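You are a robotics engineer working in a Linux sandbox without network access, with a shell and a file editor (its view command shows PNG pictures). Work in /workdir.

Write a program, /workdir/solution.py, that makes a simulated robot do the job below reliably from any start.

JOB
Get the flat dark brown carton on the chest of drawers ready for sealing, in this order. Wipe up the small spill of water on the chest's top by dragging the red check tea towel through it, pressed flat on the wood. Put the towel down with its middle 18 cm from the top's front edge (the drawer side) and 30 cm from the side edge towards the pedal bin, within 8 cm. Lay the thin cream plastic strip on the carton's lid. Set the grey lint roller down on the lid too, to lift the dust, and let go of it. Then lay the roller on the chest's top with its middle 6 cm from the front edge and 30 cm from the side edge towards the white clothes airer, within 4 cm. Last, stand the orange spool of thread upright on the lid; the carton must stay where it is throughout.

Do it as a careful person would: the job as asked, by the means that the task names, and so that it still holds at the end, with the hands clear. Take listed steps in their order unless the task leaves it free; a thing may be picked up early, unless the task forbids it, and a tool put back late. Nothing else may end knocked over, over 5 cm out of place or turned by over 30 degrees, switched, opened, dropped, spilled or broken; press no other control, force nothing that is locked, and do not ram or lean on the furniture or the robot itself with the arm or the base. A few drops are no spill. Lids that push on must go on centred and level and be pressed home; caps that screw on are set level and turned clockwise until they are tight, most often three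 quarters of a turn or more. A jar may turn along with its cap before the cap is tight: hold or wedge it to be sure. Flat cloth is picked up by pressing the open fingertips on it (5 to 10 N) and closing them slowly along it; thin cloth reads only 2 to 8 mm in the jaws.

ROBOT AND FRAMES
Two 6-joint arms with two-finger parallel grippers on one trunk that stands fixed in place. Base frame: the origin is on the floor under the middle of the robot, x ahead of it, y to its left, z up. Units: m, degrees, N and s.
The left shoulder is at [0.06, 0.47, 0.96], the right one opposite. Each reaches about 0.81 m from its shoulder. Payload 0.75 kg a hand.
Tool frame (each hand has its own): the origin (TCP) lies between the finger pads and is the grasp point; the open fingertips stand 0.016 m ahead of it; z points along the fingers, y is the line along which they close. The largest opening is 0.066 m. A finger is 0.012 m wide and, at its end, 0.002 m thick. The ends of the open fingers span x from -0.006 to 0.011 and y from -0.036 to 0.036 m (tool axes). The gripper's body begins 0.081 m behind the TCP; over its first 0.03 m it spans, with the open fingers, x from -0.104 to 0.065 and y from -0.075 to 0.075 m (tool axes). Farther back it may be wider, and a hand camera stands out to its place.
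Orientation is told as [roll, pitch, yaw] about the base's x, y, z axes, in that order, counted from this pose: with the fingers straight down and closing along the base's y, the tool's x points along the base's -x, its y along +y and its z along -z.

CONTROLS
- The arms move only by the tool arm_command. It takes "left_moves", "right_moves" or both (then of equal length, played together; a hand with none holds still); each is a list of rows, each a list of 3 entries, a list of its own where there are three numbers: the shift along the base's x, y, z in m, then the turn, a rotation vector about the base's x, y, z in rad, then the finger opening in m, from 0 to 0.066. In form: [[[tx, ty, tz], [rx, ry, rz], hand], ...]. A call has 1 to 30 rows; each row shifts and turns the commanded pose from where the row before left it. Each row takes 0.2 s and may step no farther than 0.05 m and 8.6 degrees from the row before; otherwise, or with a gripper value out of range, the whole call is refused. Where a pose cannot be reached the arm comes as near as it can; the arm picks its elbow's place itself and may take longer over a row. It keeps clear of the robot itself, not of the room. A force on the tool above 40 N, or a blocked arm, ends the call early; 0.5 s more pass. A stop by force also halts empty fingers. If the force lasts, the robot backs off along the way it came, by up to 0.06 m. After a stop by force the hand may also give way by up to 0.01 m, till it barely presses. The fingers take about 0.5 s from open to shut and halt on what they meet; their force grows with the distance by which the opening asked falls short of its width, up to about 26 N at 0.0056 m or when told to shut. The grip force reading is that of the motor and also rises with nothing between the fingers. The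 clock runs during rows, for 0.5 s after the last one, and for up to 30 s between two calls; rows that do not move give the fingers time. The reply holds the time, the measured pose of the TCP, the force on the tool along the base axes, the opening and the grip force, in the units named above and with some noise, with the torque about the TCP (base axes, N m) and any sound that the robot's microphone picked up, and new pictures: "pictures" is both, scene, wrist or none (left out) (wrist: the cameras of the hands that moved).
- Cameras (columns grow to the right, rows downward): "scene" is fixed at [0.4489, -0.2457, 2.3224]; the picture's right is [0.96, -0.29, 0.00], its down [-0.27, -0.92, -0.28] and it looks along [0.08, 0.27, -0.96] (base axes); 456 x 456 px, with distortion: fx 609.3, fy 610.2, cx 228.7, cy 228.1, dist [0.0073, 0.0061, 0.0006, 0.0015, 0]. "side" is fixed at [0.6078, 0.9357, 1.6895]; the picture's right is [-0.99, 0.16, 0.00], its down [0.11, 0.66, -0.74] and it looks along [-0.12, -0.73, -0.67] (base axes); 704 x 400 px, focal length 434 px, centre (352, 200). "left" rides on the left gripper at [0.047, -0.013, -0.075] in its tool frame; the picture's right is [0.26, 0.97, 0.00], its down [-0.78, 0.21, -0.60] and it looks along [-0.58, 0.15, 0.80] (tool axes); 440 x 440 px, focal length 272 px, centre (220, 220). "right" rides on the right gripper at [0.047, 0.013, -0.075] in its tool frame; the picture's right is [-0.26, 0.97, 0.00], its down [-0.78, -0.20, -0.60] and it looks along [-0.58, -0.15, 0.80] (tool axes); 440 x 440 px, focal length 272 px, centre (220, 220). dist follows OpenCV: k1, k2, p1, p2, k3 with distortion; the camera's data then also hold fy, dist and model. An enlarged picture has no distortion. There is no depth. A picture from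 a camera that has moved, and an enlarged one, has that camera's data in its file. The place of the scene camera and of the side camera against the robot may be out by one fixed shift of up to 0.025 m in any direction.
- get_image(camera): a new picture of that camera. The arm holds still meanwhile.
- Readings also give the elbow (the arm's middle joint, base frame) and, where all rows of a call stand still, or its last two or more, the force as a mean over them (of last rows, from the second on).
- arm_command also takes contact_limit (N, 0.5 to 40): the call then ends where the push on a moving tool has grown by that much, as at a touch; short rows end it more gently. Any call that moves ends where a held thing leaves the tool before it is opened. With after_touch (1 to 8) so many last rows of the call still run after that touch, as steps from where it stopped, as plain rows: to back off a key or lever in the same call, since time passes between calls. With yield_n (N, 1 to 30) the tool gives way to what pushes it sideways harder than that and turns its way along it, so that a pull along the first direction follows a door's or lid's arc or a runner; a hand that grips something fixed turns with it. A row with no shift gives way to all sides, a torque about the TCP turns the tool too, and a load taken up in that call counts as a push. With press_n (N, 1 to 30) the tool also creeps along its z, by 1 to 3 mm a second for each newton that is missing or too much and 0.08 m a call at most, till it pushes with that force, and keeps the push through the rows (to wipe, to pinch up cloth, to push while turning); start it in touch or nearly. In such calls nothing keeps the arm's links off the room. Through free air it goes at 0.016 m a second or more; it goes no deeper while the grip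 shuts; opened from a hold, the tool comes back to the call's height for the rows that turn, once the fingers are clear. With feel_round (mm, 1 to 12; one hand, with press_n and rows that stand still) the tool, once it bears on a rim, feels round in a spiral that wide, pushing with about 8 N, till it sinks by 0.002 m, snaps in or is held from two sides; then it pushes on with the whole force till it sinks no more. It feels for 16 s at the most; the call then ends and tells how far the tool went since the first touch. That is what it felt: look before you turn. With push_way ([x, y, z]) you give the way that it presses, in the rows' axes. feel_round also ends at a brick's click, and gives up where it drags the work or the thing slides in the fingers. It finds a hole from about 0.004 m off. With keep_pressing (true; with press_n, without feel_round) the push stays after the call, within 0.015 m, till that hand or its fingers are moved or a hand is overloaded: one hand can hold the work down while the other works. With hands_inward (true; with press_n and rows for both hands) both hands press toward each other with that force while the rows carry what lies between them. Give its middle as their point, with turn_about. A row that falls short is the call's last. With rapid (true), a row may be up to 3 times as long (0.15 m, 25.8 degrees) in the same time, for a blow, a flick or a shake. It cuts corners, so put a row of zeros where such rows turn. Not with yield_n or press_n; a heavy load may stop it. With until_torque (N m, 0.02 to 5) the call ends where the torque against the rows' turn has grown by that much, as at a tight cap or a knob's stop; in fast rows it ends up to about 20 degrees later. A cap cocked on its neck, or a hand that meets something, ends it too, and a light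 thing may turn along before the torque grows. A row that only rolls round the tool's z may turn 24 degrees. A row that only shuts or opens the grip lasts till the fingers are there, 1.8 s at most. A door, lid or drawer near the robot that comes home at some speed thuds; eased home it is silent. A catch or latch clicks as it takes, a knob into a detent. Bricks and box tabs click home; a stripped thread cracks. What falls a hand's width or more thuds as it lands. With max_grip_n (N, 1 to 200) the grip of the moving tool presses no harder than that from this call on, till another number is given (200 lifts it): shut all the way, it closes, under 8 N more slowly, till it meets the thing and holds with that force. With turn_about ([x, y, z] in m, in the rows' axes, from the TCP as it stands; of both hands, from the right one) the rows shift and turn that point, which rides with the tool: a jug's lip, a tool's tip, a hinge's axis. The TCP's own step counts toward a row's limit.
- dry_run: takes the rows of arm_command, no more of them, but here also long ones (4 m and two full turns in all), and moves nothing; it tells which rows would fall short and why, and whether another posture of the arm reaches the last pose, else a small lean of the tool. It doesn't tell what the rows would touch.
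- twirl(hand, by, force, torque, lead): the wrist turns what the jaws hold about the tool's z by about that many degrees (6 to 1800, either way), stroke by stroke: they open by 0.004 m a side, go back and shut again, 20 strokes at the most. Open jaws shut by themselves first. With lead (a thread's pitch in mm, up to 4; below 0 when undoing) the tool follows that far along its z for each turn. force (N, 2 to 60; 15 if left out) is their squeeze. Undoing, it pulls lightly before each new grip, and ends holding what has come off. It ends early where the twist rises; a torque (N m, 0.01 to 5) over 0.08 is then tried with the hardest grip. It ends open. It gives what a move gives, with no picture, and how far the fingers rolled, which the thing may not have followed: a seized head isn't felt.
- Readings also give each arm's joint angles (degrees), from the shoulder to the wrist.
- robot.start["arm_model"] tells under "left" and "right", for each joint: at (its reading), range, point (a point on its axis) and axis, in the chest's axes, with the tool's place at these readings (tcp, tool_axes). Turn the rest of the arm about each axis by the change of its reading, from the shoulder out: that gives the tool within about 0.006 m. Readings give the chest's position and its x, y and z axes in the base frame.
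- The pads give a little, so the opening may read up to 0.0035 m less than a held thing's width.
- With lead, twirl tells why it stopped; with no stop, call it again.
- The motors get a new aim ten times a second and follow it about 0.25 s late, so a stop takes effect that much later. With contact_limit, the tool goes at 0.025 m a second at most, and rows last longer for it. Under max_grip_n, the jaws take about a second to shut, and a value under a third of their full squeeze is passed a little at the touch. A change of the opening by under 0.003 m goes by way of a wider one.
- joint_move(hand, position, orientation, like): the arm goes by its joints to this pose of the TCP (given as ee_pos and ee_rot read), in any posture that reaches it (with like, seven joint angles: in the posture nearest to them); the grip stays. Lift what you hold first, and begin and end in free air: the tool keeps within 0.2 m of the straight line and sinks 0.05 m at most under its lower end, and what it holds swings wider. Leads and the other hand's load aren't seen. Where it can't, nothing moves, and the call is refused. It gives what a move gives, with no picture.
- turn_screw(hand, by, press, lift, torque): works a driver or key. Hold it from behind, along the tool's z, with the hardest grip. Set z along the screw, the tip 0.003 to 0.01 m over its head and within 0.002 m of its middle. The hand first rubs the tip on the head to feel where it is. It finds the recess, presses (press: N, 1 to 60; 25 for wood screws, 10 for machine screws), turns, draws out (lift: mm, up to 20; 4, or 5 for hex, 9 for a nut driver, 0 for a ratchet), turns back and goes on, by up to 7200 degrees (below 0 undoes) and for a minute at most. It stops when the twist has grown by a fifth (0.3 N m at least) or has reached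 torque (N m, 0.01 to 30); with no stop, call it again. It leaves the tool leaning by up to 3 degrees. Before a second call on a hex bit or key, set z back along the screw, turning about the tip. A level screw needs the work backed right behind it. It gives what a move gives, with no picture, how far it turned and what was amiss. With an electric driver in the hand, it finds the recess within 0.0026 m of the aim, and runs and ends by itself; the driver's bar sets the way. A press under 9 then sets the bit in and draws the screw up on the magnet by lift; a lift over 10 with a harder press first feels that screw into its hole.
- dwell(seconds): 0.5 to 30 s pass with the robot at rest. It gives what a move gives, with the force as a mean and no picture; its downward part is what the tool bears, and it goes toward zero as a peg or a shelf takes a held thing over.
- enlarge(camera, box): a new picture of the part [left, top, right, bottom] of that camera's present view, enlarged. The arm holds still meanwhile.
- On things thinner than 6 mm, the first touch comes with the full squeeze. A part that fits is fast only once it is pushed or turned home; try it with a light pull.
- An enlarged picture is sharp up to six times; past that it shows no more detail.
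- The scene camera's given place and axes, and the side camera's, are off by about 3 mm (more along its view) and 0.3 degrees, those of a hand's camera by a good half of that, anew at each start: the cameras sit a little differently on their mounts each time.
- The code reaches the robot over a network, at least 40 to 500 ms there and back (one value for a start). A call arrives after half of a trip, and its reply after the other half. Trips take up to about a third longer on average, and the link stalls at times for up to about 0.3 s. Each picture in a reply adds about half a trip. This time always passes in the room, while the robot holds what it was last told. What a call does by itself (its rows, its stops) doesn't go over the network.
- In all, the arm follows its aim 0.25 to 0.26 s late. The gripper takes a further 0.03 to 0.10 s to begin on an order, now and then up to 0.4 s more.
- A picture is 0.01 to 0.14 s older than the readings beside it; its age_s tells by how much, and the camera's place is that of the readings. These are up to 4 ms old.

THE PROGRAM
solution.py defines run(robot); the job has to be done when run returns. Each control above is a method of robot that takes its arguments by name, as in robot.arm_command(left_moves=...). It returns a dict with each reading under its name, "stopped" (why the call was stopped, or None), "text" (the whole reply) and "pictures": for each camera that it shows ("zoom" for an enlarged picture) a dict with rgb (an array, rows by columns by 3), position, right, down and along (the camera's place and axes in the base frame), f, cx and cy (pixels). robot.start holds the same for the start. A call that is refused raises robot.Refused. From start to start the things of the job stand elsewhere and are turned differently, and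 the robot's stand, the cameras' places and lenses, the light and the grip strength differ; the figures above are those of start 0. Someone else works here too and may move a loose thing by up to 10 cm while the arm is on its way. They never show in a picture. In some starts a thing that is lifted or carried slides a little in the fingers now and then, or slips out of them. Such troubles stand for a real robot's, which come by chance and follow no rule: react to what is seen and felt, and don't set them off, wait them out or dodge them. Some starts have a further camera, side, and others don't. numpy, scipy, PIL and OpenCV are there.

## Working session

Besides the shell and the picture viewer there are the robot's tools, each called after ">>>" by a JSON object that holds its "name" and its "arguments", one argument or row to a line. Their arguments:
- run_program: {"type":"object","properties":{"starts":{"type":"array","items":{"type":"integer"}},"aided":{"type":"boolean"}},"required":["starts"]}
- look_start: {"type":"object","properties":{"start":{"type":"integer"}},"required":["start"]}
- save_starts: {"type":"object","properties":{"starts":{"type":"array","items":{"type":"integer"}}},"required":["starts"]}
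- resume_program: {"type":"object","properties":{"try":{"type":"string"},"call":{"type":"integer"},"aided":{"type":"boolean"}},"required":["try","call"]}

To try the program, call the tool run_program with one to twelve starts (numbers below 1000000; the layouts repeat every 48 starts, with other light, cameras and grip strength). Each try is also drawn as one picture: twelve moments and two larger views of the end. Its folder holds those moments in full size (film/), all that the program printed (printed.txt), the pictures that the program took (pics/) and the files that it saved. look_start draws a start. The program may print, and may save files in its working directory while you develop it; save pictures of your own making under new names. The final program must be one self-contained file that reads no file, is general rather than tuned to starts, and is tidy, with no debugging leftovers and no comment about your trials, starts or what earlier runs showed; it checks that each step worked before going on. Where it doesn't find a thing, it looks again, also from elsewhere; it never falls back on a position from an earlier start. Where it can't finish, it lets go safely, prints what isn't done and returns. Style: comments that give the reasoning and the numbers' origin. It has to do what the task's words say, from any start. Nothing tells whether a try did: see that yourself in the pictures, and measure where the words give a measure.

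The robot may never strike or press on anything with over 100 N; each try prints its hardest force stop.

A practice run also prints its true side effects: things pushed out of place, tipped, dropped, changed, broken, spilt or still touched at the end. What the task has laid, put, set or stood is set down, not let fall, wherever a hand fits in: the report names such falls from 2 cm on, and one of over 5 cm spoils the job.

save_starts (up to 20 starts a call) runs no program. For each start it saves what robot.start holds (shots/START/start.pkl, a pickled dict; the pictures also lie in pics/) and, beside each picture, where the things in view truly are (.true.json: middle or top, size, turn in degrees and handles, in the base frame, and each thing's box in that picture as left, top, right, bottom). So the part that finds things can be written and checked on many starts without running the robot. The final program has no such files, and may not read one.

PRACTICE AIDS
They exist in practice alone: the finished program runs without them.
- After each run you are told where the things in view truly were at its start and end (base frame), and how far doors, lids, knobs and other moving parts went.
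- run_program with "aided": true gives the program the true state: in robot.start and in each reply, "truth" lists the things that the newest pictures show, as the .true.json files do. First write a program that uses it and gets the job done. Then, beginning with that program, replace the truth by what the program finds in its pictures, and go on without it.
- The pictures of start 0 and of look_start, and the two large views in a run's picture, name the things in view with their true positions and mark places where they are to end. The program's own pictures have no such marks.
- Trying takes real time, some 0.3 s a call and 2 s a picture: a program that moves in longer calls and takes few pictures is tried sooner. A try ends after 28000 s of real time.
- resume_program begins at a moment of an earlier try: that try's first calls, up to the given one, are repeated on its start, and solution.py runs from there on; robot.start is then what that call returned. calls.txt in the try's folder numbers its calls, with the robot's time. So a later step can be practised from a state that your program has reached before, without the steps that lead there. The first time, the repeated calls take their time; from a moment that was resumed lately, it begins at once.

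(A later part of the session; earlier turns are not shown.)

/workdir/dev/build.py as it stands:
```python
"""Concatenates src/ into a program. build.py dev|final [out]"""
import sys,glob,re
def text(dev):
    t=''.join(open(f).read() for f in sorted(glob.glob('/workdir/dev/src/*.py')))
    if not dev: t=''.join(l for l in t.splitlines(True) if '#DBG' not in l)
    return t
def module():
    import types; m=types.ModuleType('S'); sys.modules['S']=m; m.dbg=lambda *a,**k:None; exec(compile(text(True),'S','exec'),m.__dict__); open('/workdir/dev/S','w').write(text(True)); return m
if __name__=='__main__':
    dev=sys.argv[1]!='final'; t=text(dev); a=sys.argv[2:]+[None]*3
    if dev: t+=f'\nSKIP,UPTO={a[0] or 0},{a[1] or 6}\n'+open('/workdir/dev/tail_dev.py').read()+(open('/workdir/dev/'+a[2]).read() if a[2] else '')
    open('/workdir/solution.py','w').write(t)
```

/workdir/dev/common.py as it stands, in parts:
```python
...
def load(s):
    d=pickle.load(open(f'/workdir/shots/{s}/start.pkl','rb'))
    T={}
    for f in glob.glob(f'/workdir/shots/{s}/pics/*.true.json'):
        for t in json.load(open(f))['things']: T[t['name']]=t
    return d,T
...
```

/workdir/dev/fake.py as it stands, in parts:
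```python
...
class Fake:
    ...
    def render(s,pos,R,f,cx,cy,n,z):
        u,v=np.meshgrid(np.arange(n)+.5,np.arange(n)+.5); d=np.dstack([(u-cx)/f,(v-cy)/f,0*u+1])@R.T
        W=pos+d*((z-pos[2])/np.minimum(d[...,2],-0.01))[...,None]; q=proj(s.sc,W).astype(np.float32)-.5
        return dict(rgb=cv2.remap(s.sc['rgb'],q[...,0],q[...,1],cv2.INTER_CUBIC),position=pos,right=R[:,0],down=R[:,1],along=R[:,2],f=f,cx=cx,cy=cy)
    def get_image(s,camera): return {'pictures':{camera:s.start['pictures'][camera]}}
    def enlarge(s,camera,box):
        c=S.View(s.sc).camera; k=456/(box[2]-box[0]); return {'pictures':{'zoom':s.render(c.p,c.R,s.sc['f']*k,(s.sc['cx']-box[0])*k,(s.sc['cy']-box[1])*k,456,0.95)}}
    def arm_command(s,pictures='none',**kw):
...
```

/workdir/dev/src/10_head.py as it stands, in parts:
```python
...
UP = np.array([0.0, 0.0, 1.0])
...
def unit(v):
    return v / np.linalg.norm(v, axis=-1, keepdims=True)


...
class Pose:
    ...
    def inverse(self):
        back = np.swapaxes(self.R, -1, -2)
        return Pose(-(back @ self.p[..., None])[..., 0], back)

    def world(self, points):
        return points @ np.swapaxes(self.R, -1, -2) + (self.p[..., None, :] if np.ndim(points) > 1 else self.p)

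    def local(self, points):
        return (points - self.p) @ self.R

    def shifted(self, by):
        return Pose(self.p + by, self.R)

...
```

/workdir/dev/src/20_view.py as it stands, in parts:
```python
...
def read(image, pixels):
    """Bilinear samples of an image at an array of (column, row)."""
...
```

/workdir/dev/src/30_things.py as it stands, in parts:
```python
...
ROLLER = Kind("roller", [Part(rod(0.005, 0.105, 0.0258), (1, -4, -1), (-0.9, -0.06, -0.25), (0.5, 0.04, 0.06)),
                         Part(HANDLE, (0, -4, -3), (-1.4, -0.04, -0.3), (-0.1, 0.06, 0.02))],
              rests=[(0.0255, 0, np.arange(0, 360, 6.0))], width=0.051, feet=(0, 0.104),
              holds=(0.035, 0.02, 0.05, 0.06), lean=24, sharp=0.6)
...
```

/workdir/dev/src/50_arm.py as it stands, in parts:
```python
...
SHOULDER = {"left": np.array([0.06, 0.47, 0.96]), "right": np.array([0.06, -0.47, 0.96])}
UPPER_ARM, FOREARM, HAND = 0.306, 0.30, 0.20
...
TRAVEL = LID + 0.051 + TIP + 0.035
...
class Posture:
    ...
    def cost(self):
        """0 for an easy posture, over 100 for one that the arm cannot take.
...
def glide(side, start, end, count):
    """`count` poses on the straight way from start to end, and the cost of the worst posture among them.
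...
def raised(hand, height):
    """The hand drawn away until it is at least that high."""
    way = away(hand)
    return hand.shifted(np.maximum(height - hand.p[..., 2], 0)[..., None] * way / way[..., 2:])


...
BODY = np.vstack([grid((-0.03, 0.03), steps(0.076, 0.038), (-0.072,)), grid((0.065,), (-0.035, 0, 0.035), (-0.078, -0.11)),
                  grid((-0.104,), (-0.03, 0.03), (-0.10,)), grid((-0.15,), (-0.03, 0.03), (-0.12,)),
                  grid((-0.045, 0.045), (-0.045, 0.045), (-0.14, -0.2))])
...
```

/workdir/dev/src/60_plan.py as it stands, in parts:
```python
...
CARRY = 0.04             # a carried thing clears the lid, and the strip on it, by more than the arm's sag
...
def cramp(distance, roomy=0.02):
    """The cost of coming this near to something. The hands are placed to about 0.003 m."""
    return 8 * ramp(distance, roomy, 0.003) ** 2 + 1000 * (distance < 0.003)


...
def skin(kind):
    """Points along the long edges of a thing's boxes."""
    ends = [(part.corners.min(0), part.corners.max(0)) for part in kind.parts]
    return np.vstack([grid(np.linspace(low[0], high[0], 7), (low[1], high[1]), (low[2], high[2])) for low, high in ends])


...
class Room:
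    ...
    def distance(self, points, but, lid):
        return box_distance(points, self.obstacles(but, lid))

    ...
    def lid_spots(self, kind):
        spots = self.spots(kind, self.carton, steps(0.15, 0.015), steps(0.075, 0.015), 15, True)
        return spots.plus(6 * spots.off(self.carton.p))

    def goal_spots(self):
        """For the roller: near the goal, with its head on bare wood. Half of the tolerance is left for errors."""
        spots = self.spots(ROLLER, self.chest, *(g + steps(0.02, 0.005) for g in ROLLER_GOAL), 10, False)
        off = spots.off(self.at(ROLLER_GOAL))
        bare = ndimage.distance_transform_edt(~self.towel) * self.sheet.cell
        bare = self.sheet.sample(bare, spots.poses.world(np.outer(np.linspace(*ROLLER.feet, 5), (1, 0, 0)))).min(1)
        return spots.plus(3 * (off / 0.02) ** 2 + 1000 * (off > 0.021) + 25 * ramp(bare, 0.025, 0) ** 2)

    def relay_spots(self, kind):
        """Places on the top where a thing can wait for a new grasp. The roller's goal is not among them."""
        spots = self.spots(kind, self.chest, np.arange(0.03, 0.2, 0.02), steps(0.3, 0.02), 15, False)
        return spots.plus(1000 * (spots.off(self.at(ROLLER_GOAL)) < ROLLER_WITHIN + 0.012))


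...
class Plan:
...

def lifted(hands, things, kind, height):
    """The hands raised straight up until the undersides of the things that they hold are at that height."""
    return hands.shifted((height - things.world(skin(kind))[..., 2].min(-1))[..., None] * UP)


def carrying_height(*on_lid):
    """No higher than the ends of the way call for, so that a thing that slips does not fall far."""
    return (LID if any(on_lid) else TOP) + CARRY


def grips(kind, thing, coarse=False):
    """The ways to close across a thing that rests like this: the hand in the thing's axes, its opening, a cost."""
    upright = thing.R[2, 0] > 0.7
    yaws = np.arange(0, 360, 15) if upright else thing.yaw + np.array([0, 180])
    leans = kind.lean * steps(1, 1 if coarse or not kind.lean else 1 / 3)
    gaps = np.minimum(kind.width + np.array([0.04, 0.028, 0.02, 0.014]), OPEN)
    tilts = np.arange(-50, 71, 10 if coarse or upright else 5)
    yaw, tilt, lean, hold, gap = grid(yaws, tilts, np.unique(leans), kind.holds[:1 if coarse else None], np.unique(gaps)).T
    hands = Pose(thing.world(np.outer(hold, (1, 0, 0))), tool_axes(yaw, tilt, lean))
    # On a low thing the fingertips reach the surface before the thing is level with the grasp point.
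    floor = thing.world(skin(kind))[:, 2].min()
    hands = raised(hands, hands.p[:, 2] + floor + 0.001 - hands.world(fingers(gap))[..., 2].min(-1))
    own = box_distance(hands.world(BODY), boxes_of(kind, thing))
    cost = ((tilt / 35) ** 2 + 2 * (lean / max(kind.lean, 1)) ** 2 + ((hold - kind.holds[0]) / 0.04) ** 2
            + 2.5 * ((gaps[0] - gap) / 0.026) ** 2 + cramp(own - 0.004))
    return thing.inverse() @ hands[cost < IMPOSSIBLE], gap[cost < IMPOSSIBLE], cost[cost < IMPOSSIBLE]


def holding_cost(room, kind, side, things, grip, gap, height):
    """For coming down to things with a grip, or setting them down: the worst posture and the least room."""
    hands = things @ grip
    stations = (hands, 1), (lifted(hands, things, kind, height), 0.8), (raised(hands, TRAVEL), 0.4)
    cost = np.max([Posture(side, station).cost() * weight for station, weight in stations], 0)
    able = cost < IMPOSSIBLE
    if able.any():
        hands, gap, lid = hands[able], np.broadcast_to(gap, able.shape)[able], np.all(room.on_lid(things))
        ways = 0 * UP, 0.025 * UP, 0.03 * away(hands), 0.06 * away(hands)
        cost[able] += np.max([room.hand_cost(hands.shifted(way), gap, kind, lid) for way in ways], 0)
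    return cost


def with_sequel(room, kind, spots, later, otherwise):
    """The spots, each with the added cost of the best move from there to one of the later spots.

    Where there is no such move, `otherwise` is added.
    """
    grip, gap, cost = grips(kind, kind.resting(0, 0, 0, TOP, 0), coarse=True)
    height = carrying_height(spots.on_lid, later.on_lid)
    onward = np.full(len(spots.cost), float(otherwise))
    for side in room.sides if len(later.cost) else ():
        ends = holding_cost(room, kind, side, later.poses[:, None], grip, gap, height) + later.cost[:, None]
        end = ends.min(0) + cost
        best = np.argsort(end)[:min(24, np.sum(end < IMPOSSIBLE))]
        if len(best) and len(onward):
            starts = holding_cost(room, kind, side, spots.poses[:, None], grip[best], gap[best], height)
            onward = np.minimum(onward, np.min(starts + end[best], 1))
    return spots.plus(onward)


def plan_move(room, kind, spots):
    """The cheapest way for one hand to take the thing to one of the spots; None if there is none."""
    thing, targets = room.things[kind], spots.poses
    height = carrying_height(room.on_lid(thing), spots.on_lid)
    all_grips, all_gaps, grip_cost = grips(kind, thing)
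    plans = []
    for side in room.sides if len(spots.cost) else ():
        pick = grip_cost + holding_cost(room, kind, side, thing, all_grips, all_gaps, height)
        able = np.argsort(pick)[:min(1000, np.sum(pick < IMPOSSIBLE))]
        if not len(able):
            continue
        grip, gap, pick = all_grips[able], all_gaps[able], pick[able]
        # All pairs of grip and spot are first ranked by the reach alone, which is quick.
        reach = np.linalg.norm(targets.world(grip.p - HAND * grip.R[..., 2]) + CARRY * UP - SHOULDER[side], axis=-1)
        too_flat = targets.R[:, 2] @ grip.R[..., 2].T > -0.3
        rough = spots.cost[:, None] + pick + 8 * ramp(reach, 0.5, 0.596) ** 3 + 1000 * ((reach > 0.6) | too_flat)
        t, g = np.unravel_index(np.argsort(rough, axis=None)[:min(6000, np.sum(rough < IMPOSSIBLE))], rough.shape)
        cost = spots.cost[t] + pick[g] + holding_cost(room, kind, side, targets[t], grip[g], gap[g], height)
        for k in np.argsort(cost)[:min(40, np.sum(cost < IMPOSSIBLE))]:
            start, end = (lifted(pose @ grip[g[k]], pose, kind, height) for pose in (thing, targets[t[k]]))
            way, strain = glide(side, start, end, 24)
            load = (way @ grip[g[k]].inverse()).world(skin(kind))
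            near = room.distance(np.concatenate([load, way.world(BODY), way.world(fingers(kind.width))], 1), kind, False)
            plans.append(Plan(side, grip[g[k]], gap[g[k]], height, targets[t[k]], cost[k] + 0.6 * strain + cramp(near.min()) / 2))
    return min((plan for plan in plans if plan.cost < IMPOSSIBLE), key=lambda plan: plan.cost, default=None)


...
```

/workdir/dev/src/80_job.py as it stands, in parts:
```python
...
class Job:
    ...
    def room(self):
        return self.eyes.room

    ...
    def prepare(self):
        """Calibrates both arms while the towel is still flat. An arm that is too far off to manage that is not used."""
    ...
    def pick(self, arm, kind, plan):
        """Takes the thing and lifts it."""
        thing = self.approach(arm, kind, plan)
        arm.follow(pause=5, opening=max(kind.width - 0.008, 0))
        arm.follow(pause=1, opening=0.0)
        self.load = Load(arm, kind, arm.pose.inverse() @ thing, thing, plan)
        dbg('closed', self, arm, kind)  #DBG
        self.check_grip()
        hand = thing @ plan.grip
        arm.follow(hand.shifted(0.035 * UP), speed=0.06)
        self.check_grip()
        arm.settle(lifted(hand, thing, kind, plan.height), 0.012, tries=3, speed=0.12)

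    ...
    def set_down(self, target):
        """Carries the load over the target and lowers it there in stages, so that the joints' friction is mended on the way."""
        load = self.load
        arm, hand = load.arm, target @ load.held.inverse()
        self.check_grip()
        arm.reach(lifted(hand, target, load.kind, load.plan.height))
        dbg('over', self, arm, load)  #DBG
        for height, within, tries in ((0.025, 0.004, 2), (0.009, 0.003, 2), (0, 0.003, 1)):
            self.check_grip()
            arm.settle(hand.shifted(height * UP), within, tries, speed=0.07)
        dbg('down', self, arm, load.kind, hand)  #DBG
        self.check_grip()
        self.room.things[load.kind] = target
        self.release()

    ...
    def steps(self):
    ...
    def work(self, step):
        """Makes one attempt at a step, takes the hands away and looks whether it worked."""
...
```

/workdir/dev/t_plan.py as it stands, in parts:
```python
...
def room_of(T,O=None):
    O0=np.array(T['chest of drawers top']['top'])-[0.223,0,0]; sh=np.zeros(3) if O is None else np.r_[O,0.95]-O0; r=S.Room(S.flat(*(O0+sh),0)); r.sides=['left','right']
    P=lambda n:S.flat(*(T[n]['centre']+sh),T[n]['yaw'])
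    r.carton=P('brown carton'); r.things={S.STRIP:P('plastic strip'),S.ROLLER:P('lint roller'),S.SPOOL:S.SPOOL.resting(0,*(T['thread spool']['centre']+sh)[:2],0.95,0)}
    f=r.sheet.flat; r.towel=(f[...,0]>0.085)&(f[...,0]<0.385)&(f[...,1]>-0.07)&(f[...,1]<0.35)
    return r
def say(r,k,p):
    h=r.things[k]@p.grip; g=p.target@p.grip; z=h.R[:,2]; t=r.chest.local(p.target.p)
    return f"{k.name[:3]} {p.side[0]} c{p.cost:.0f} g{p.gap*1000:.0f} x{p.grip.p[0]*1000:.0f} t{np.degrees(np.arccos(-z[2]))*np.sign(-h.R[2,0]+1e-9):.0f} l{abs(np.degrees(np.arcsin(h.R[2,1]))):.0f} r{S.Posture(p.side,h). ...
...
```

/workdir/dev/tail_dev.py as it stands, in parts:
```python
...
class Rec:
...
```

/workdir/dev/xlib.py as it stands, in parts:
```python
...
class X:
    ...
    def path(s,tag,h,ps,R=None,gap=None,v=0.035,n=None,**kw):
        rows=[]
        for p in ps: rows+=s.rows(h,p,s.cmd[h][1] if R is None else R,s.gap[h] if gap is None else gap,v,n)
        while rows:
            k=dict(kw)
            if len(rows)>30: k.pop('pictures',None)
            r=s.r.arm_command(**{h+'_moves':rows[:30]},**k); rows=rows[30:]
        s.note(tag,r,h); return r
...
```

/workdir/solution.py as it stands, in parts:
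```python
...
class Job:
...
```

```bash
cd /workdir/dev; python - <<'EOF'
f='src/60_plan.py'; t=open(f).read()
a=t.index('def lifted('); b=t.index('def carrying_height(')
t=t[:a]+'''def lifted(side, hands, things, kind, height):
    """The hands raised until the undersides of the things that they hold are at that height.

    An arm that is far out also draws in, so that lifting does not stretch it further.
    """
    rise = height - things.world(skin(kind))[..., 2].min(-1)
    wrist = hands.p - HAND * hands.R[..., 2] - SHOULDER[side]
    out, reach = np.linalg.norm(wrist[..., :2], axis=-1), np.maximum(np.linalg.norm(wrist, axis=-1), 0.55)
    pull = np.maximum(out - np.sqrt(np.maximum(reach ** 2 - (wrist[..., 2] + rise) ** 2, 0)), 0)
    return hands.shifted(rise[..., None] * UP - pull[..., None] * unit(wrist * (1, 1, 0)))


'''+t[b:]
t=t.replace("stations = (hands, 1), (lifted(hands, things, kind, height), 0.8), (raised(hands, TRAVEL), 0.4)","stations = (hands.shifted(0.02 * UP), 1), (lifted(side, hands, things, kind, height), 0.8), (raised(hands, TRAVEL), 0.4)")
t=t.replace("+ CARRY * UP - SHOULDER[side], axis=-1)","+ 0.02 * UP - SHOULDER[side], axis=-1)").replace("((reach > 0.6) | too_flat)","((reach > 0.596) | too_flat)")
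a=t.index('            start, end = (lifted('); b=t.index('    return min((plan for plan in plans')
t=t[:a]+'''            way = carrying_cost(room, kind, side, grip[g[k]], (thing, targets[t[k]]), height)
            plans.append(Plan(side, grip[g[k]], gap[g[k]], height, targets[t[k]], cost[k] + way))
'''+t[b:]
t=t.replace('''def with_sequel(''','''def carrying_cost(room, kind, side, grip, ends, height):
    """For the postures and the room on the way up from one end, across and down to the other."""
    low = [(end @ grip).shifted(0.025 * UP) for end in ends]
    high = [lifted(side, end @ grip, end, kind, height) for end in ends]
    legs = [glide(side, a, b, count) for a, b, count in ((high[0], low[0], 5), (*high, 24), (high[1], low[1], 5))]
    near = min(room.distance(np.hstack([(way @ grip.inverse()).world(skin(kind)), way.world(BODY)]), kind, False).min()
               for way, _ in legs)
    return 0.6 * legs[1][1] + cramp(near) / 2


def with_sequel(''')
open(f,'w').write(t)
f='src/80_job.py'; t=open(f).read()
t=t.replace("lifted(hand, thing, kind, plan.height)","lifted(arm.side, hand, thing, kind, plan.height)").replace("lifted(hand, target, load.kind, load.plan.height)","lifted(arm.side, hand, target, load.kind, load.plan.height)")
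open(f,'w').write(t)
f='src/30_things.py'; t=open(f).read()
t=t.replace("feet=(0, 0.104)","feet=(0.005, 0.08)")
open(f,'w').write(t)
f='src/60_plan.py'; t=open(f).read()
t=t.replace("np.linspace(*ROLLER.feet, 5)","np.linspace(0.005, 0.105, 5)")
open(f,'w').write(t)
EOF
(timeout 560 python t_plan.py $(seq 0 17) > /tmp/p1.txt 2>&1 &  timeout 560 python t_plan.py $(seq 18 35) > /tmp/p2.txt 2>&1; wait); cat /tmp/p1.txt /tmp/p2.txt | sed 's/ g66//g'
```

```text
0 0.35 0.20 str l c10 g54 x71 t45 l0 r45/56 | rol l c33 x20 t31 l8 r40/58 | rol l c7 x17 t38 l24 r55/44 | spo r c3 g62 x4 t30 l0 r39/54 15s
1 0.35 0.10 str r c6 g42 x-50 t36 l8 r35/51 | RELAY rol l c18 x20 t26 l8 r44/51 | rol r c15 x17 t38 l24 r55/51 | rol r c8 x17 t38 l24 r51/52 | spo r c3 g62 x4 t20 l0 r44/51 26s
2 0.35 0.10 str r c10 g28 x-67 t28 l12 r38/52 | RELAY rol l c20 x35 t-15 l0 r47/50 | rol r c13 x17 t38 l24 r54/49 | rol r c7 x32 t34 l24 r52/53 | spo r c2 g62 x4 t30 l0 r33/51 25s
3 0.30 -0.25 str r c7 g28 x-1 t13 l12 r30/51 | rol r c6 g65 x50 t17 l8 r52/45 | rol r c5 g65 x35 t0 l0 r50/42 | spo r c1 g62 x4 t10 l0 r35/49 22s
4 0.30 0.15 str r c5 g54 x47 t23 l12 r41/51 | rol l c26 x19 t34 l16 r37/58 | rol l c8 x17 t38 l24 r56/45 | spo r c2 g62 x4 t30 l0 r32/51 20s
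5 0.30 0.25 str l c8 g54 x71 t45 l0 r33/55 | rol l c11 x20 t26 l8 r33/55 | rol l c3 g65 x19 t29 l16 r53/41 | spo r c3 g62 x4 t40 l0 r36/50 20s
6 0.45 0.15 str r c18 g34 x-73 t46 l8 r45/55 | FAIL no hand can take the roller from where it is to its place 12s
7 0.40 0.05 str r c11 g42 x68 t28 l12 r41/54 | RELAY rol l c19 x50 t26 l8 r39/51 | rol r c16 x17 t38 l24 r55/52 | rol r c8 x17 t38 l24 r52/49 | spo r c2 g62 x4 t30 l0 r38/50 23s
8 0.35 0.10 RELAY str l c9 g54 x-68 t35 l0 r52/47 | str r c4 g54 x29 t35 l4 r53/49 | RELAY rol l c21 x35 t15 l0 r46/50 | rol r c15 g65 x17 t38 l24 r54/53 | rol r c9 g65 x18 t34 l24 r54/52 | spo r c3 g62 x4 t40 l0 r31/50 41s
9 0.35 0.20 str r c9 g34 x32 t41 l8 r39/52 | rol l c26 x20 t31 l8 r43/58 | rol l c8 x17 t38 l24 r56/44 | spo r c15 g50 x4 t20 l0 r54/56 18s
10 0.40 0.35 str l c7 g54 x53 t45 l4 r41/54 | rol l c11 x17 t38 l24 r36/52 | rol l c4 x19 t34 l16 r54/41 | spo l c5 g62 x4 t40 l0 r54/52 15s
11 0.40 0.05 str r c8 g54 x-17 t16 l12 r52/54 | RELAY rol l c29 x20 t31 l8 r48/56 | RELAY rol l c24 x35 t24 l24 r56/55 | rol r c14 x17 t38 l24 r54/52 | rol r c8 x17 t38 l24 r52/49 | spo r c2 g62 x4 t30 l0 r35/51 35s
12 0.35 0.15 str l c19 g54 x76 t51 l12 r43/58 | rol l c30 g65 x60 t-50 l8 r37/57 | rol r c12 x17 t38 l24 r47/55 | spo r c2 g62 x4 t20 l0 r39/51 17s
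13 0.35 -0.30 str r c5 g54 x-27 t23 l12 r32/52 | rol r c7 x50 t25 l0 r54/48 | rol r c4 g65 x35 t17 l16 r51/44 | spo r c2 g62 x4 t10 l0 r46/48 19s
14 0.40 0.15 str r c16 g54 x-70 t32 l12 r44/56 | rol l c33 x63 t-54 l24 r42/57 | rol r c13 x17 t-42 l24 r53/56 | spo r c3 g62 x4 t40 l0 r38/51 13s
15 0.35 0.20 str r c6 g54 x-49 t31 l8 r46/54 | rol l c21 x19 t-38 l16 r34/55 | rol l c6 x17 t38 l24 r55/44 | spo r c4 g62 x4 t40 l0 r38/53 15s
16 0.40 0.05 str r c12 g28 x-69 t32 l12 r39/52 | RELAY rol l c19 x50 t26 l8 r41/51 | rol r c16 x17 t38 l24 r55/52 | rol r c8 x17 t38 l24 r52/49 | spo r c2 g62 x4 t30 l0 r35/50 20s
17 0.40 0.15 str r c20 g28 x69 t32 l12 r45/56 | RELAY rol l c31 x35 t21 l8 r38/55 | rol r c21 x57 t38 l24 r54/54 | rol r c12 x17 t38 l24 r51/57 | spo r c3 g62 x4 t40 l0 r39/51 21s
18 0.35 0.10 str r c11 g34 x-47 t28 l12 r39/54 | RELAY rol l c12 x35 t26 l8 r41/52 | rol r c9 x60 t26 l8 r53/50 | rol r c5 x60 t22 l16 r53/51 | spo r c1 g62 x4 t20 l0 r37/50 42s
19 0.35 0.20 str r c14 g28 x-70 t37 l12 r41/51 | rol l c20 x20 t31 l8 r40/56 | rol l c6 x17 t38 l24 r54/43 | spo r c4 g62 x4 t40 l0 r36/51 15s
20 0.30 0.25 str r c12 g28 x-69 t32 l12 r42/54 | rol l c11 x20 t26 l8 r38/55 | rol l c3 g65 x19 t29 l16 r53/41 | spo r c4 g62 x4 t40 l0 r37/52 22s
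21 0.40 0.15 str r c14 g34 x-71 t37 l12 r42/55 | rol l c35 x60 t-52 l16 r42/58 | rol r c13 x17 t-42 l24 r53/56 | spo r c3 g62 x4 t40 l0 r37/51 16s
22 0.35 0.20 str r c6 g54 x-67 t26 l8 r43/52 | rol l c21 x17 t-38 l24 r35/55 | rol l c7 x17 t38 l24 r55/44 | spo r c5 g62 x4 t40 l0 r38/54 19s
23 0.35 0.10 str r c10 g34 x69 t32 l12 r36/52 | RELAY rol l c18 x20 t26 l8 r43/51 | rol r c15 x17 t38 l24 r55/51 | rol r c8 x17 t38 l24 r51/52 | spo r c2 g62 x4 t30 l0 r34/49 28s
24 0.35 0.20 str r c11 g34 x-47 t28 l12 r45/54 | rol l c21 x17 t-38 l24 r36/55 | rol l c7 x17 t38 l24 r55/44 | spo r c4 g62 x4 t40 l0 r36/54 20s
25 0.40 0.05 str r c19 g54 x62 t13 l12 r52/57 | RELAY rol l c17 x19 t-28 l24 r46/55 | rol r c10 x17 t38 l24 r54/49 | rol r c5 x17 t34 l24 r50/51 | spo r c2 g62 x4 t30 l0 r34/49 25s
26 0.35 0.10 str r c11 g42 x-66 t23 l12 r41/56 | RELAY rol l c18 x20 t-22 l16 r38/51 | rol r c15 x17 t38 l24 r55/51 | rol r c8 x17 t38 l24 r51/52 | spo r c3 g62 x4 t20 l0 r45/51 22s
27 0.35 -0.30 str r c10 g28 x-26 t23 l12 r37/54 | rol r c6 x20 t25 l16 r54/48 | rol r c2 g65 x20 t21 l8 r49/38 | spo r c1 g62 x4 t10 l0 r42/49 18s
28 0.35 0.20 str r c11 g28 x-69 t32 l12 r42/51 | rol l c21 x19 t-38 l16 r32/55 | rol l c6 x17 t38 l24 r55/44 | spo r c4 g62 x4 t40 l0 r37/52 18s
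29 0.30 0.05 str r c7 g54 x60 t4 l4 r47/51 | RELAY rol l c7 x35 t17 l8 r31/50 | rol r c5 x20 t26 l8 r53/49 | rol r c3 x19 t29 l16 r49/48 | spo r c1 g62 x4 t20 l0 r30/49 43s
30 0.30 0.25 str l c8 g54 x-73 t41 l8 r38/55 | rol l c11 x20 t26 l8 r34/55 | rol l c3 g65 x19 t29 l16 r53/41 | spo r c5 g62 x4 t30 l0 r39/50 19s
31 0.40 0.15 str r c15 g54 x-37 t46 l12 r39/55 | RELAY rol l c79 x35 t0 l0 r46/45 | RELAY rol l c39 x35 t21 l8 r40/55 | rol r c28 x47 t38 l24 r53/54 | rol r c12 x17 t38 l24 r52/57 | spo r c4 g62 x4 t30 l0 r40/54 27s
32 0.30 0.05 str r c6 g34 x-4 t19 l12 r37/49 | RELAY rol l c7 x35 t21 l8 r34/49 | rol r c5 x20 t26 l8 r53/49 | rol r c3 x19 t29 l16 r50/48 | spo r c1 g62 x4 t20 l0 r31/50 43s
33 0.35 0.10 str r c10 g42 x-68 t28 l12 r38/52 | RELAY rol l c14 x20 t-22 l16 r37/51 | rol r c11 x17 t38 l24 r55/46 | rol r c5 x18 t31 l24 r49/53 | spo r c2 g62 x4 t30 l0 r34/49 19s
34 0.35 0.10 str r c11 g34 x70 t36 l8 r37/50 | RELAY rol l c19 x35 t26 l8 r44/52 | rol r c15 x17 t38 l24 r55/51 | rol r c8 x17 t38 l24 r51/52 | spo r c1 g62 x4 t30 l0 r35/49 16s
35 0.40 0.20 str r c20 g28 x-49 t32 l12 r50/56 | rol l c35 x16 t-46 l24 r39/58 | rol r c13 g65 x64 t46 l24 r51/54 | spo r c4 g62 x4 t40 l0 r40/53 8s
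```

```bash
cd /workdir/dev; sed -i 's/kind.holds\[:1 if coarse else None\]/holds/; s/    tilts = np.arange(-50, 71, 10 if coarse or upright else 5)/    tilts = np.arange(-50, 71, 10 if coarse or upright else 5)\n    holds = np.unique([min(kind.holds), max(kind.holds)]) if coarse else kind.holds/; s/\[:min(24, np.sum(end < IMPOSSIBLE))\]/[:min(60, np.sum(end < IMPOSSIBLE))]/' src/60_plan.py; cat > /tmp/a.py <<'EOF'
import sys; sys.path.insert(0,'/workdir/dev')
from t_plan import *
d,T=load(int(sys.argv[1])); r=room_of(T); K=S.ROLLER; del r.things[S.STRIP]
def show(sp,n=12):
    for k in np.argsort(sp.cost)[:n]: print('  ',(r.chest.local(sp.poses.p[k])[:2]*1000).round(),round(sp.poses[k].yaw),sp.cost[k].round(1))
gs=r.goal_spots(); print('goal',len(gs.cost)); show(gs,3)
t=time.time(); final=S.with_sequel(r,K,r.lid_spots(K),gs,40); print('final',len(final.cost),final.cost.min(),(final.cost<40).sum(),time.time()-t)
show(final,5)
rs=r.relay_spots(K); sq=S.with_sequel(r,K,rs,final,300); print('relay',len(rs.cost),len(sq.cost)); show(sq,12)
g,gap,c=S.grips(K,r.things[K]); pk=c+S.holding_cost(r,K,'left',r.things[K],g,gap,0.99); ok=pk<300; print('left grips',ok.sum(),len(ok))
if len(sq.cost):
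    e=S.holding_cost(r,K,'left',sq.poses[:,None],g[ok],gap[ok],0.99); print((e<300).sum(), (e+sq.cost[:,None]+pk[ok]).min())
    p=S.plan_move(r,K,sq); print(p and say(r,K,p))
EOF
python /tmp/a.py 6; python /tmp/a.py 31
```

```text
goal 675
   [  60. -100.] 0 0.0
   [  55. -100.] 0 0.2
   [ 60. -95.] -10 0.2
final 2639 15.810589766517296 658 4.28064227104187
   [ 130. -305.] 75 15.8
   [ 130. -305.] 60 15.9
   [ 115. -305.] 60 16.0
   [ 115. -305.] 75 16.0
   [ 130. -290.] 60 16.2
relay 3533 996
   [ 90. -40.] -135 27.0
   [110. -60.] -150 27.6
   [ 90. -20.] -135 28.4
   [ 70. -20.] -105 28.7
   [ 70. -40.] -120 29.1
   [110. -80.] -165 29.4
   [ 50. -20.] -105 29.6
   [110. -40.] -150 29.6
   [ 70. -20.] -120 29.7
   [110. -40.] -135 30.2
   [ 30. -20.] -90 30.2
   [ 110. -120.] 180 30.4
left grips 1174 2246
490254 35.64296063096843
rol l c37 g66 x60 t36 l8 r46/55
goal 675
   [  60. -100.] 0 0.0
   [  55. -100.] 0 0.2
   [ 60. -95.] -10 0.2
final 2639 11.238152000144904 1087 5.4141151905059814
   [ 130. -305.] 75 11.2
   [ 130. -305.] 60 11.4
   [ 145. -305.] 60 11.5
   [ 130. -290.] 60 11.5
   [ 115. -305.] 60 11.5
relay 3533 2222
   [  30. -160.] 90 21.9
   [ 90. -40.] -135 25.5
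   [  30. -180.] 90 25.6
   [110. -60.] -150 25.6
   [  30. -160.] 75 25.9
   [130. -80.] 165 26.3
   [130. -60.] 165 26.4
   [ 130. -100.] 165 26.5
   [130. -40.] 165 26.5
   [130. -20.] 165 26.6
   [130.   0.] 165 26.7
   [130. -60.] 150 26.7
left grips 1068 2246
767493 28.055270003645887
rol l c29 g66 x35 t5 l0 r45/45
```

```bash
cd /workdir/dev; python - <<'EOF'
t=open('fake.py').read()
t=t.replace("    def get_image(s,camera): return {'pictures':{camera:s.start['pictures'][camera]}}","""    def get_image(s,camera):
        if camera=='scene': return {'pictures':{camera:s.sc}}
        c=s.P[camera]@s.cam[camera]; return {'pictures':{camera:s.render(c.p,c.R,272,220,220,440,0.955)}}""")
a=t.index('f=Fake(')
t=t[:a]+'''f=Fake(int(sys.argv[1])); job=S.Job(S.Rec(f)); S.TRIES=9
for k in (S.STRIP,S.ROLLER,S.SPOOL): k.sharp=0.05
job.prepare()
for step,w in zip(job.steps(),(0.002,0.002,0.014,0.05,0.05,0.02)):
    f.w=w
    try: job.work(step)
    except S.GiveUp as e: print(step.name,e)
'''
open('fake.py','w').write(t)
EOF
python build.py dev && time python fake.py 0 && grep -v "   mv " /tmp/fk/log.txt | cut -c1-170 | grep -v -e find -e survey | head -60
```

```text
 10   8.3   sight left [-0.  0. -0.] [-0 4 -2] 0.99
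 13   9.6   sight left [-0.  0. -0.] [-0 4 -2] 0.98
 16  10.9   sight left [-0.  0. -0.] [-0 4 -2] 0.99
 16  10.9   cal [0.0, 0.1, 0.1, -0.0, -0.1, 0.1, -0.6, 4.0, -0.7] shift [6 -13 0]
 21  15.7   sight right [ 0.2 -0.1 -0.1] [1 4 -5] 0.93
 24  16.8   sight right [0.1 0.1 0.1] [1 2 -3] 0.91
 27  17.9   sight right [0.1 0.1 0.2] [2 2 -3] 0.90
 27  17.9   cal [-0.2, 0.0, 0.1, 0.2, -0.1, -0.2, -0.4, 2.1, -1.7] shift [6 -13 0]
 27  17.9 spill [0.02979512 0.12287805] 0.18341592 205
 27  17.9 drag left [174 -38]y-40t25r0.52 [30 128]y-79t0r0.42 [30 148]y-81t0r0.41 [30 98]y-76t0r0.43 [30 133]y-80t0r0.41 [115 123]y-66t10r0.46
 35  31.4   pinch 0.002
 49  51.4 left 0.18341592 1.0 0.0
 49  51.4 again wipe up the spill
 49  51.4 drag left [240 104]y-20t25r0.52 [165 97]y-20t20r0.47
 56  63.4   pinch 0.002
 66  73.4 again put the towel in its place
 66  73.4 plan strip left  c17 g54 x77 t46 l12 r0.48/0.57 >[159 -292 81] y150
 69  77.8   hover strip 90 0.66 moved [1 -5 -1] err[-0 -1 -1] -1deg tilt0
 72  80.4   hover strip 45 0.62 moved [0 -2 -2] err[-0 -3 -2] -1deg tilt0
 74  81.7   hover strip 18 0.59 moved [-1 -4 -1] err[-1 -7 -4] -1deg tilt0
 75  82.8   at off(tool) [-0 -0 0] [44 -185 6]y86.0 t0
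 77  85.4   closed 0.014 [44 -185 6]y86.0 t0
 81  90.7   over IN[130 49 45]t0y86 held [-42 0 66]
 84  93.8   down off(tool) [0 -0 0] [44 -185 6]y86.0 t0
 93 101.9 again lay the strip on the lid
 93 101.9 plan roller left  c30 g66 x60 t41 l8 r0.38/0.56 >[159 -232 101] y150
 96 105.7   hover roller 90 0.70 moved [-11 -1 -1] err[-13 -1 -2] 2deg tilt0
 99 108.3   hover roller 45 0.57 moved [0 1 -2] err[-13 -0 -4] 1deg tilt0
101 109.6   hover roller 18 0.49 moved [-3 -1 -1] err[-16 -1 -5] 1deg tilt0
102 110.7   at off(tool) [-0 0 -0] [19 286 26]y-91.0 t0
104 113.3   closed 0.05 [19 286 26]y-91.0 t0
108 120.0   over  held [46 -0 39]
111 123.1   down off(tool) [-0 0 0] [19 286 26]y-91.0 t0
119 131.7 again set the roller on the lid
119 131.7 plan roller left  c12 g66 x50 t13 l8 r0.41/0.50 >[55 -100 25] y80
122 135.5   hover roller 90 0.59 moved [-4 8 1] err[-6 8 0] 1deg tilt0
125 138.1   hover roller 45 0.52 moved [0 4 1] err[-6 12 1] 1deg tilt0
127 139.4   hover roller 18 0.52 moved [-2 2 1] err[-8 13 2] 0deg tilt0
128 140.5   at off(tool) [-0 0 -0] [19 286 26]y-91.0 t0
130 143.1   closed 0.05 [19 286 26]y-91.0 t0
134 150.6   over  held [49 -0 9]
137 153.7   down off(tool) [0 -0 0] [19 286 26]y-91.0 t0
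146 164.6 again lay the roller in its place
146 164.6 plan spool right  c3 g62 x4 t30 l0 r0.38/0.51 >[114 -307 97] y0
149 168.2   hover spool 90 0.38 moved [-2 2 1] err[-0 2 1] tilt0
152 170.8   hover spool 45 0.23 moved [0 0 -1] err[-0 2 0] tilt0
154 172.1   hover spool 18 0.25 moved [-2 -1 1] err[-2 2 1] tilt0
155 173.2   at off(tool) [0 0 -0] [14 -356 21]y-64.0 t0
157 175.8   closed 0.02 [14 -356 21]y-64.0 t0
161 180.1   over  held [2 -0 3]
164 183.2   down off(tool) [0 0 -0] [14 -356 21]y-64.0 t0
172 190.0 again stand the spool on the lid
real	0m46.419s
user	0m46.485s
sys	0m2.540s
```

>>> {"name": "run_program", "arguments": {
  "starts": [0,1,6,7,10,13],
  "aided": true
}}

```text
start 0: the program ran to its end; ended at 345 s after 202 calls; force stops 0; side effects: none; picture: runs/013_start0/film.png
truly, at the start (base frame, m): red check tea towel middle [0.632, 0.302, 0.951]; chest of drawers top top [0.573, 0.2, 0.95], turned -90.0 degrees; plastic strip middle [0.394, 0.015, 0.956], turned 86.0 degrees; brown carton middle [0.6, -0.06, 0.987], turned 180.0 degrees; lint roller middle [0.369, 0.486, 0.976], turned -91.0 degrees; thread spool middle [0.364, -0.156, 0.971], turned -64.0 degrees; top chest drawer middle [0.506, 0.2, 0.81], slid to 0.0 (shut 0.0, open 0.343)
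truly, at the end (base frame, m): red check tea towel middle [0.584, 0.312, 0.952]; chest of drawers top top [0.573, 0.2, 0.95], turned -90.0 degrees; plastic strip middle [0.515, -0.09, 1.031], turned 150.0 degrees; brown carton middle [0.601, -0.059, 0.987], turned 180.0 degrees; lint roller middle [0.411, 0.1, 0.976], turned 10.0 degrees; thread spool middle [0.466, -0.106, 1.046], turned 1.0 degrees
truly, parts that move: top chest drawer slides from 0 (shut) to 343 (open) mm: 0 at the start, 0 to 0 on the way, 0 at the end; second chest drawer slides from 0 (shut) to 343 (open) mm: 0 at the start, 0 to 0 on the way, 0 at the end
Looking again: the spool is not where it was.
All done.

start 1: the program ran to its end; ended at 384 s after 223 calls; force stops 0; side effects: none; picture: runs/013_start1/film.png
truly, at the start (base frame, m): red check tea towel middle [0.632, 0.202, 0.951]; chest of drawers top top [0.573, 0.1, 0.95], turned -90.0 degrees; plastic strip middle [0.375, -0.163, 0.956], turned 79.0 degrees; brown carton middle [0.6, -0.16, 0.987], turned 180.0 degrees; lint roller middle [0.428, 0.349, 0.976], turned -91.0 degrees; thread spool middle [0.436, -0.285, 0.971], turned 14.0 degrees; top chest drawer middle [0.506, 0.1, 0.81], slid to 0.0 (shut 0.0, open 0.343)
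truly, at the end (base frame, m): red check tea towel middle [0.562, 0.195, 0.954]; chest of drawers top top [0.573, 0.1, 0.95], turned -90.0 degrees; plastic strip middle [0.521, -0.108, 1.031], turned 15.0 degrees; brown carton middle [0.6, -0.159, 0.987], turned 180.0 degrees; lint roller middle [0.406, -0.002, 0.976], turned 72.0 degrees; thread spool middle [0.481, -0.185, 1.046], turned -32.0 degrees
truly, parts that move: top chest drawer slides from 0 (shut) to 343 (open) mm: 0 at the start, 0 to 0 on the way, 0 at the end; second chest drawer slides from 0 (shut) to 343 (open) mm: 0 at the start, 0 to 0 on the way, 0 at the end
Looking again: the strip is not in the hand.
Looking again: the roller is not where it was.
All done.

start 6: the program ran to its end; ended at 283 s after 192 calls; force stops 0; side effects: none; picture: runs/013_start6/film.png
truly, at the start (base frame, m): red check tea towel middle [0.732, 0.252, 0.951]; chest of drawers top top [0.673, 0.15, 0.95], turned -90.0 degrees; plastic strip middle [0.475, -0.09, 0.956], turned 90.0 degrees; brown carton middle [0.7, -0.11, 0.987], turned 180.0 degrees; lint roller middle [0.486, 0.364, 0.976], turned 101.0 degrees; thread spool middle [0.49, -0.22, 0.971], turned 90.0 degrees
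truly, at the end (base frame, m): red check tea towel middle [0.656, 0.248, 0.953]; chest of drawers top top [0.673, 0.15, 0.95], turned -90.0 degrees; plastic strip middle [0.684, -0.128, 1.031], turned 46.0 degrees; brown carton middle [0.7, -0.11, 0.987], turned 180.0 degrees; lint roller middle [0.502, 0.063, 0.976], turned -109.0 degrees; thread spool middle [0.563, -0.156, 1.046], turned 74.0 degrees
truly, parts that move: top chest drawer slides from 0 (shut) to 343 (open) mm: 0 at the start, 0 to 0 on the way, 0 at the end; second chest drawer slides from 0 (shut) to 343 (open) mm: 0 at the start, 0 to 0 on the way, 0 at the end
All done.

start 7: the program ran to its end; ended at 293 s after 191 calls; force stops 0; side effects: none; picture: runs/013_start7/film.png
truly, at the start (base frame, m): red check tea towel middle [0.682, 0.152, 0.951]; chest of drawers top top [0.623, 0.05, 0.95], turned -90.0 degrees; plastic strip middle [0.411, -0.15, 0.956], turned -85.0 degrees; brown carton middle [0.65, -0.21, 0.987], turned 180.0 degrees; lint roller middle [0.434, 0.271, 0.976], turned 100.0 degrees; thread spool middle [0.431, -0.269, 0.971], turned -102.0 degrees; top chest drawer middle [0.556, 0.05, 0.81], slid to 0.0 (shut 0.0, open 0.343)
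truly, at the end (base frame, m): red check tea towel middle [0.63, 0.154, 0.952]; chest of drawers top top [0.623, 0.05, 0.95], turned -90.0 degrees; plastic strip middle [0.568, -0.168, 1.031], turned -166.0 degrees; brown carton middle [0.649, -0.208, 0.987], turned 179.0 degrees; lint roller middle [0.449, -0.053, 0.976], turned 71.0 degrees; thread spool middle [0.524, -0.258, 1.046], turned -74.0 degrees
truly, parts that move: top chest drawer slides from 0 (shut) to 343 (open) mm: 0 at the start, 0 to 0 on the way, 0 at the end; second chest drawer slides from 0 (shut) to 343 (open) mm: 0 at the start, 0 to 0 on the way, 0 at the end
All done.

start 10: the program ran to its end; ended at 316 s after 200 calls; force stops 0; side effects: none; picture: runs/013_start10/film.png
truly, at the start (base frame, m): red check tea towel middle [0.682, 0.452, 0.951]; chest of drawers top top [0.623, 0.35, 0.95], turned -90.0 degrees; plastic strip middle [0.417, 0.139, 0.956], turned 94.0 degrees; brown carton middle [0.65, 0.09, 0.987], turned 180.0 degrees; lint roller middle [0.433, 0.652, 0.976], turned 89.0 degrees; thread spool middle [0.428, -0.009, 0.971], turned -57.0 degrees; top chest drawer middle [0.556, 0.35, 0.81], slid to 0.0 (shut 0.0, open 0.343)
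truly, at the end (base frame, m): red check tea towel middle [0.593, 0.436, 0.955]; chest of drawers top top [0.623, 0.35, 0.95], turned -90.0 degrees; plastic strip middle [0.641, 0.041, 1.031], turned 170.0 degrees; brown carton middle [0.648, 0.093, 0.987], turned 179.0 degrees; lint roller middle [0.452, 0.256, 0.976], turned -10.0 degrees; thread spool middle [0.542, 0.124, 1.046], turned -87.0 degrees
truly, parts that move: top chest drawer slides from 0 (shut) to 343 (open) mm: 0 at the start, 0 to 0 on the way, 0 at the end; second chest drawer slides from 0 (shut) to 343 (open) mm: 0 at the start, 0 to 0 on the way, 0 at the end
Looking again: the roller is not in the hand.
All done.

start 13: the program ran to its end; ended at 350 s after 219 calls; force stops 0; side effects: none; picture: runs/013_start13/film.png
truly, at the start (base frame, m): red check tea towel middle [0.632, -0.198, 0.951]; chest of drawers top top [0.573, -0.3, 0.95], turned -90.0 degrees; plastic strip middle [0.357, -0.571, 0.956], turned -88.0 degrees; brown carton middle [0.6, -0.56, 0.987], turned -180.0 degrees; lint roller middle [0.427, 0.015, 0.976], turned -95.0 degrees; thread spool middle [0.42, -0.687, 0.971], turned 103.0 degrees
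truly, at the end (base frame, m): red check tea towel middle [0.578, -0.201, 0.953]; chest of drawers top top [0.573, -0.3, 0.95], turned -90.0 degrees; plastic strip middle [0.583, -0.618, 1.031], turned 0.0 degrees; brown carton middle [0.6, -0.56, 0.987], turned -180.0 degrees; lint roller middle [0.41, -0.399, 0.976], turned 19.0 degrees; thread spool middle [0.491, -0.529, 1.046], turned 44.0 degrees
truly, parts that move: top chest drawer slides from 0 (shut) to 343 (open) mm: 0 at the start, 0 to 0 on the way, 0 at the end; second chest drawer slides from 0 (shut) to 343 (open) mm: 0 at the start, 0 to 0 on the way, 0 at the end
Looking again: the strip is not in the hand.
All done.
```

```bash
cd /workdir; ls; ls dev dev/src runs | head -120; wc -l dev/src/*
```

```text
dev
pics
runs
shots
solution.py
start0
v
dev:
S
__pycache__
bak
build.py
common.py
errmodel.py
fake.py
handerr.pkl
handerr.py
lg.sh
overview.py
shifts.pkl
src
stats.py
t2.py
t_arm.py
t_cal.py
t_chest.py
t_edge.py
t_edge3.py
t_plan.py
t_spill.py
t_spill0.py
t_things.py
tail_dev.py
v_held.py
v_hover.py
v_roller.py
v_spool.py
wipeview.py
x_pics.py
x_shape.py
xlib.py

dev/src:
10_head.py
20_view.py
30_things.py
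50_arm.py
55_calib.py
60_plan.py
70_eyes.py
80_job.py

runs:
003_start0
004_start0
004_start20
004_start5
005_start1
005_start29
005_start3
005_start7
006_start11
006_start17
006_start6
006_start9
007_start0
007_start3
008_start0
008_start3
009_start3
010_start3
011_start1
011_start10
011_start2
011_start6
011_start7
011_start9
012_start3
013_start0
013_start1
013_start10
013_start13
013_start6
013_start7
  102 dev/src/10_head.py
  114 dev/src/20_view.py
  232 dev/src/30_things.py
  200 dev/src/50_arm.py
   85 dev/src/55_calib.py
  262 dev/src/60_plan.py
  156 dev/src/70_eyes.py
  360 dev/src/80_job.py
 1511 total
```

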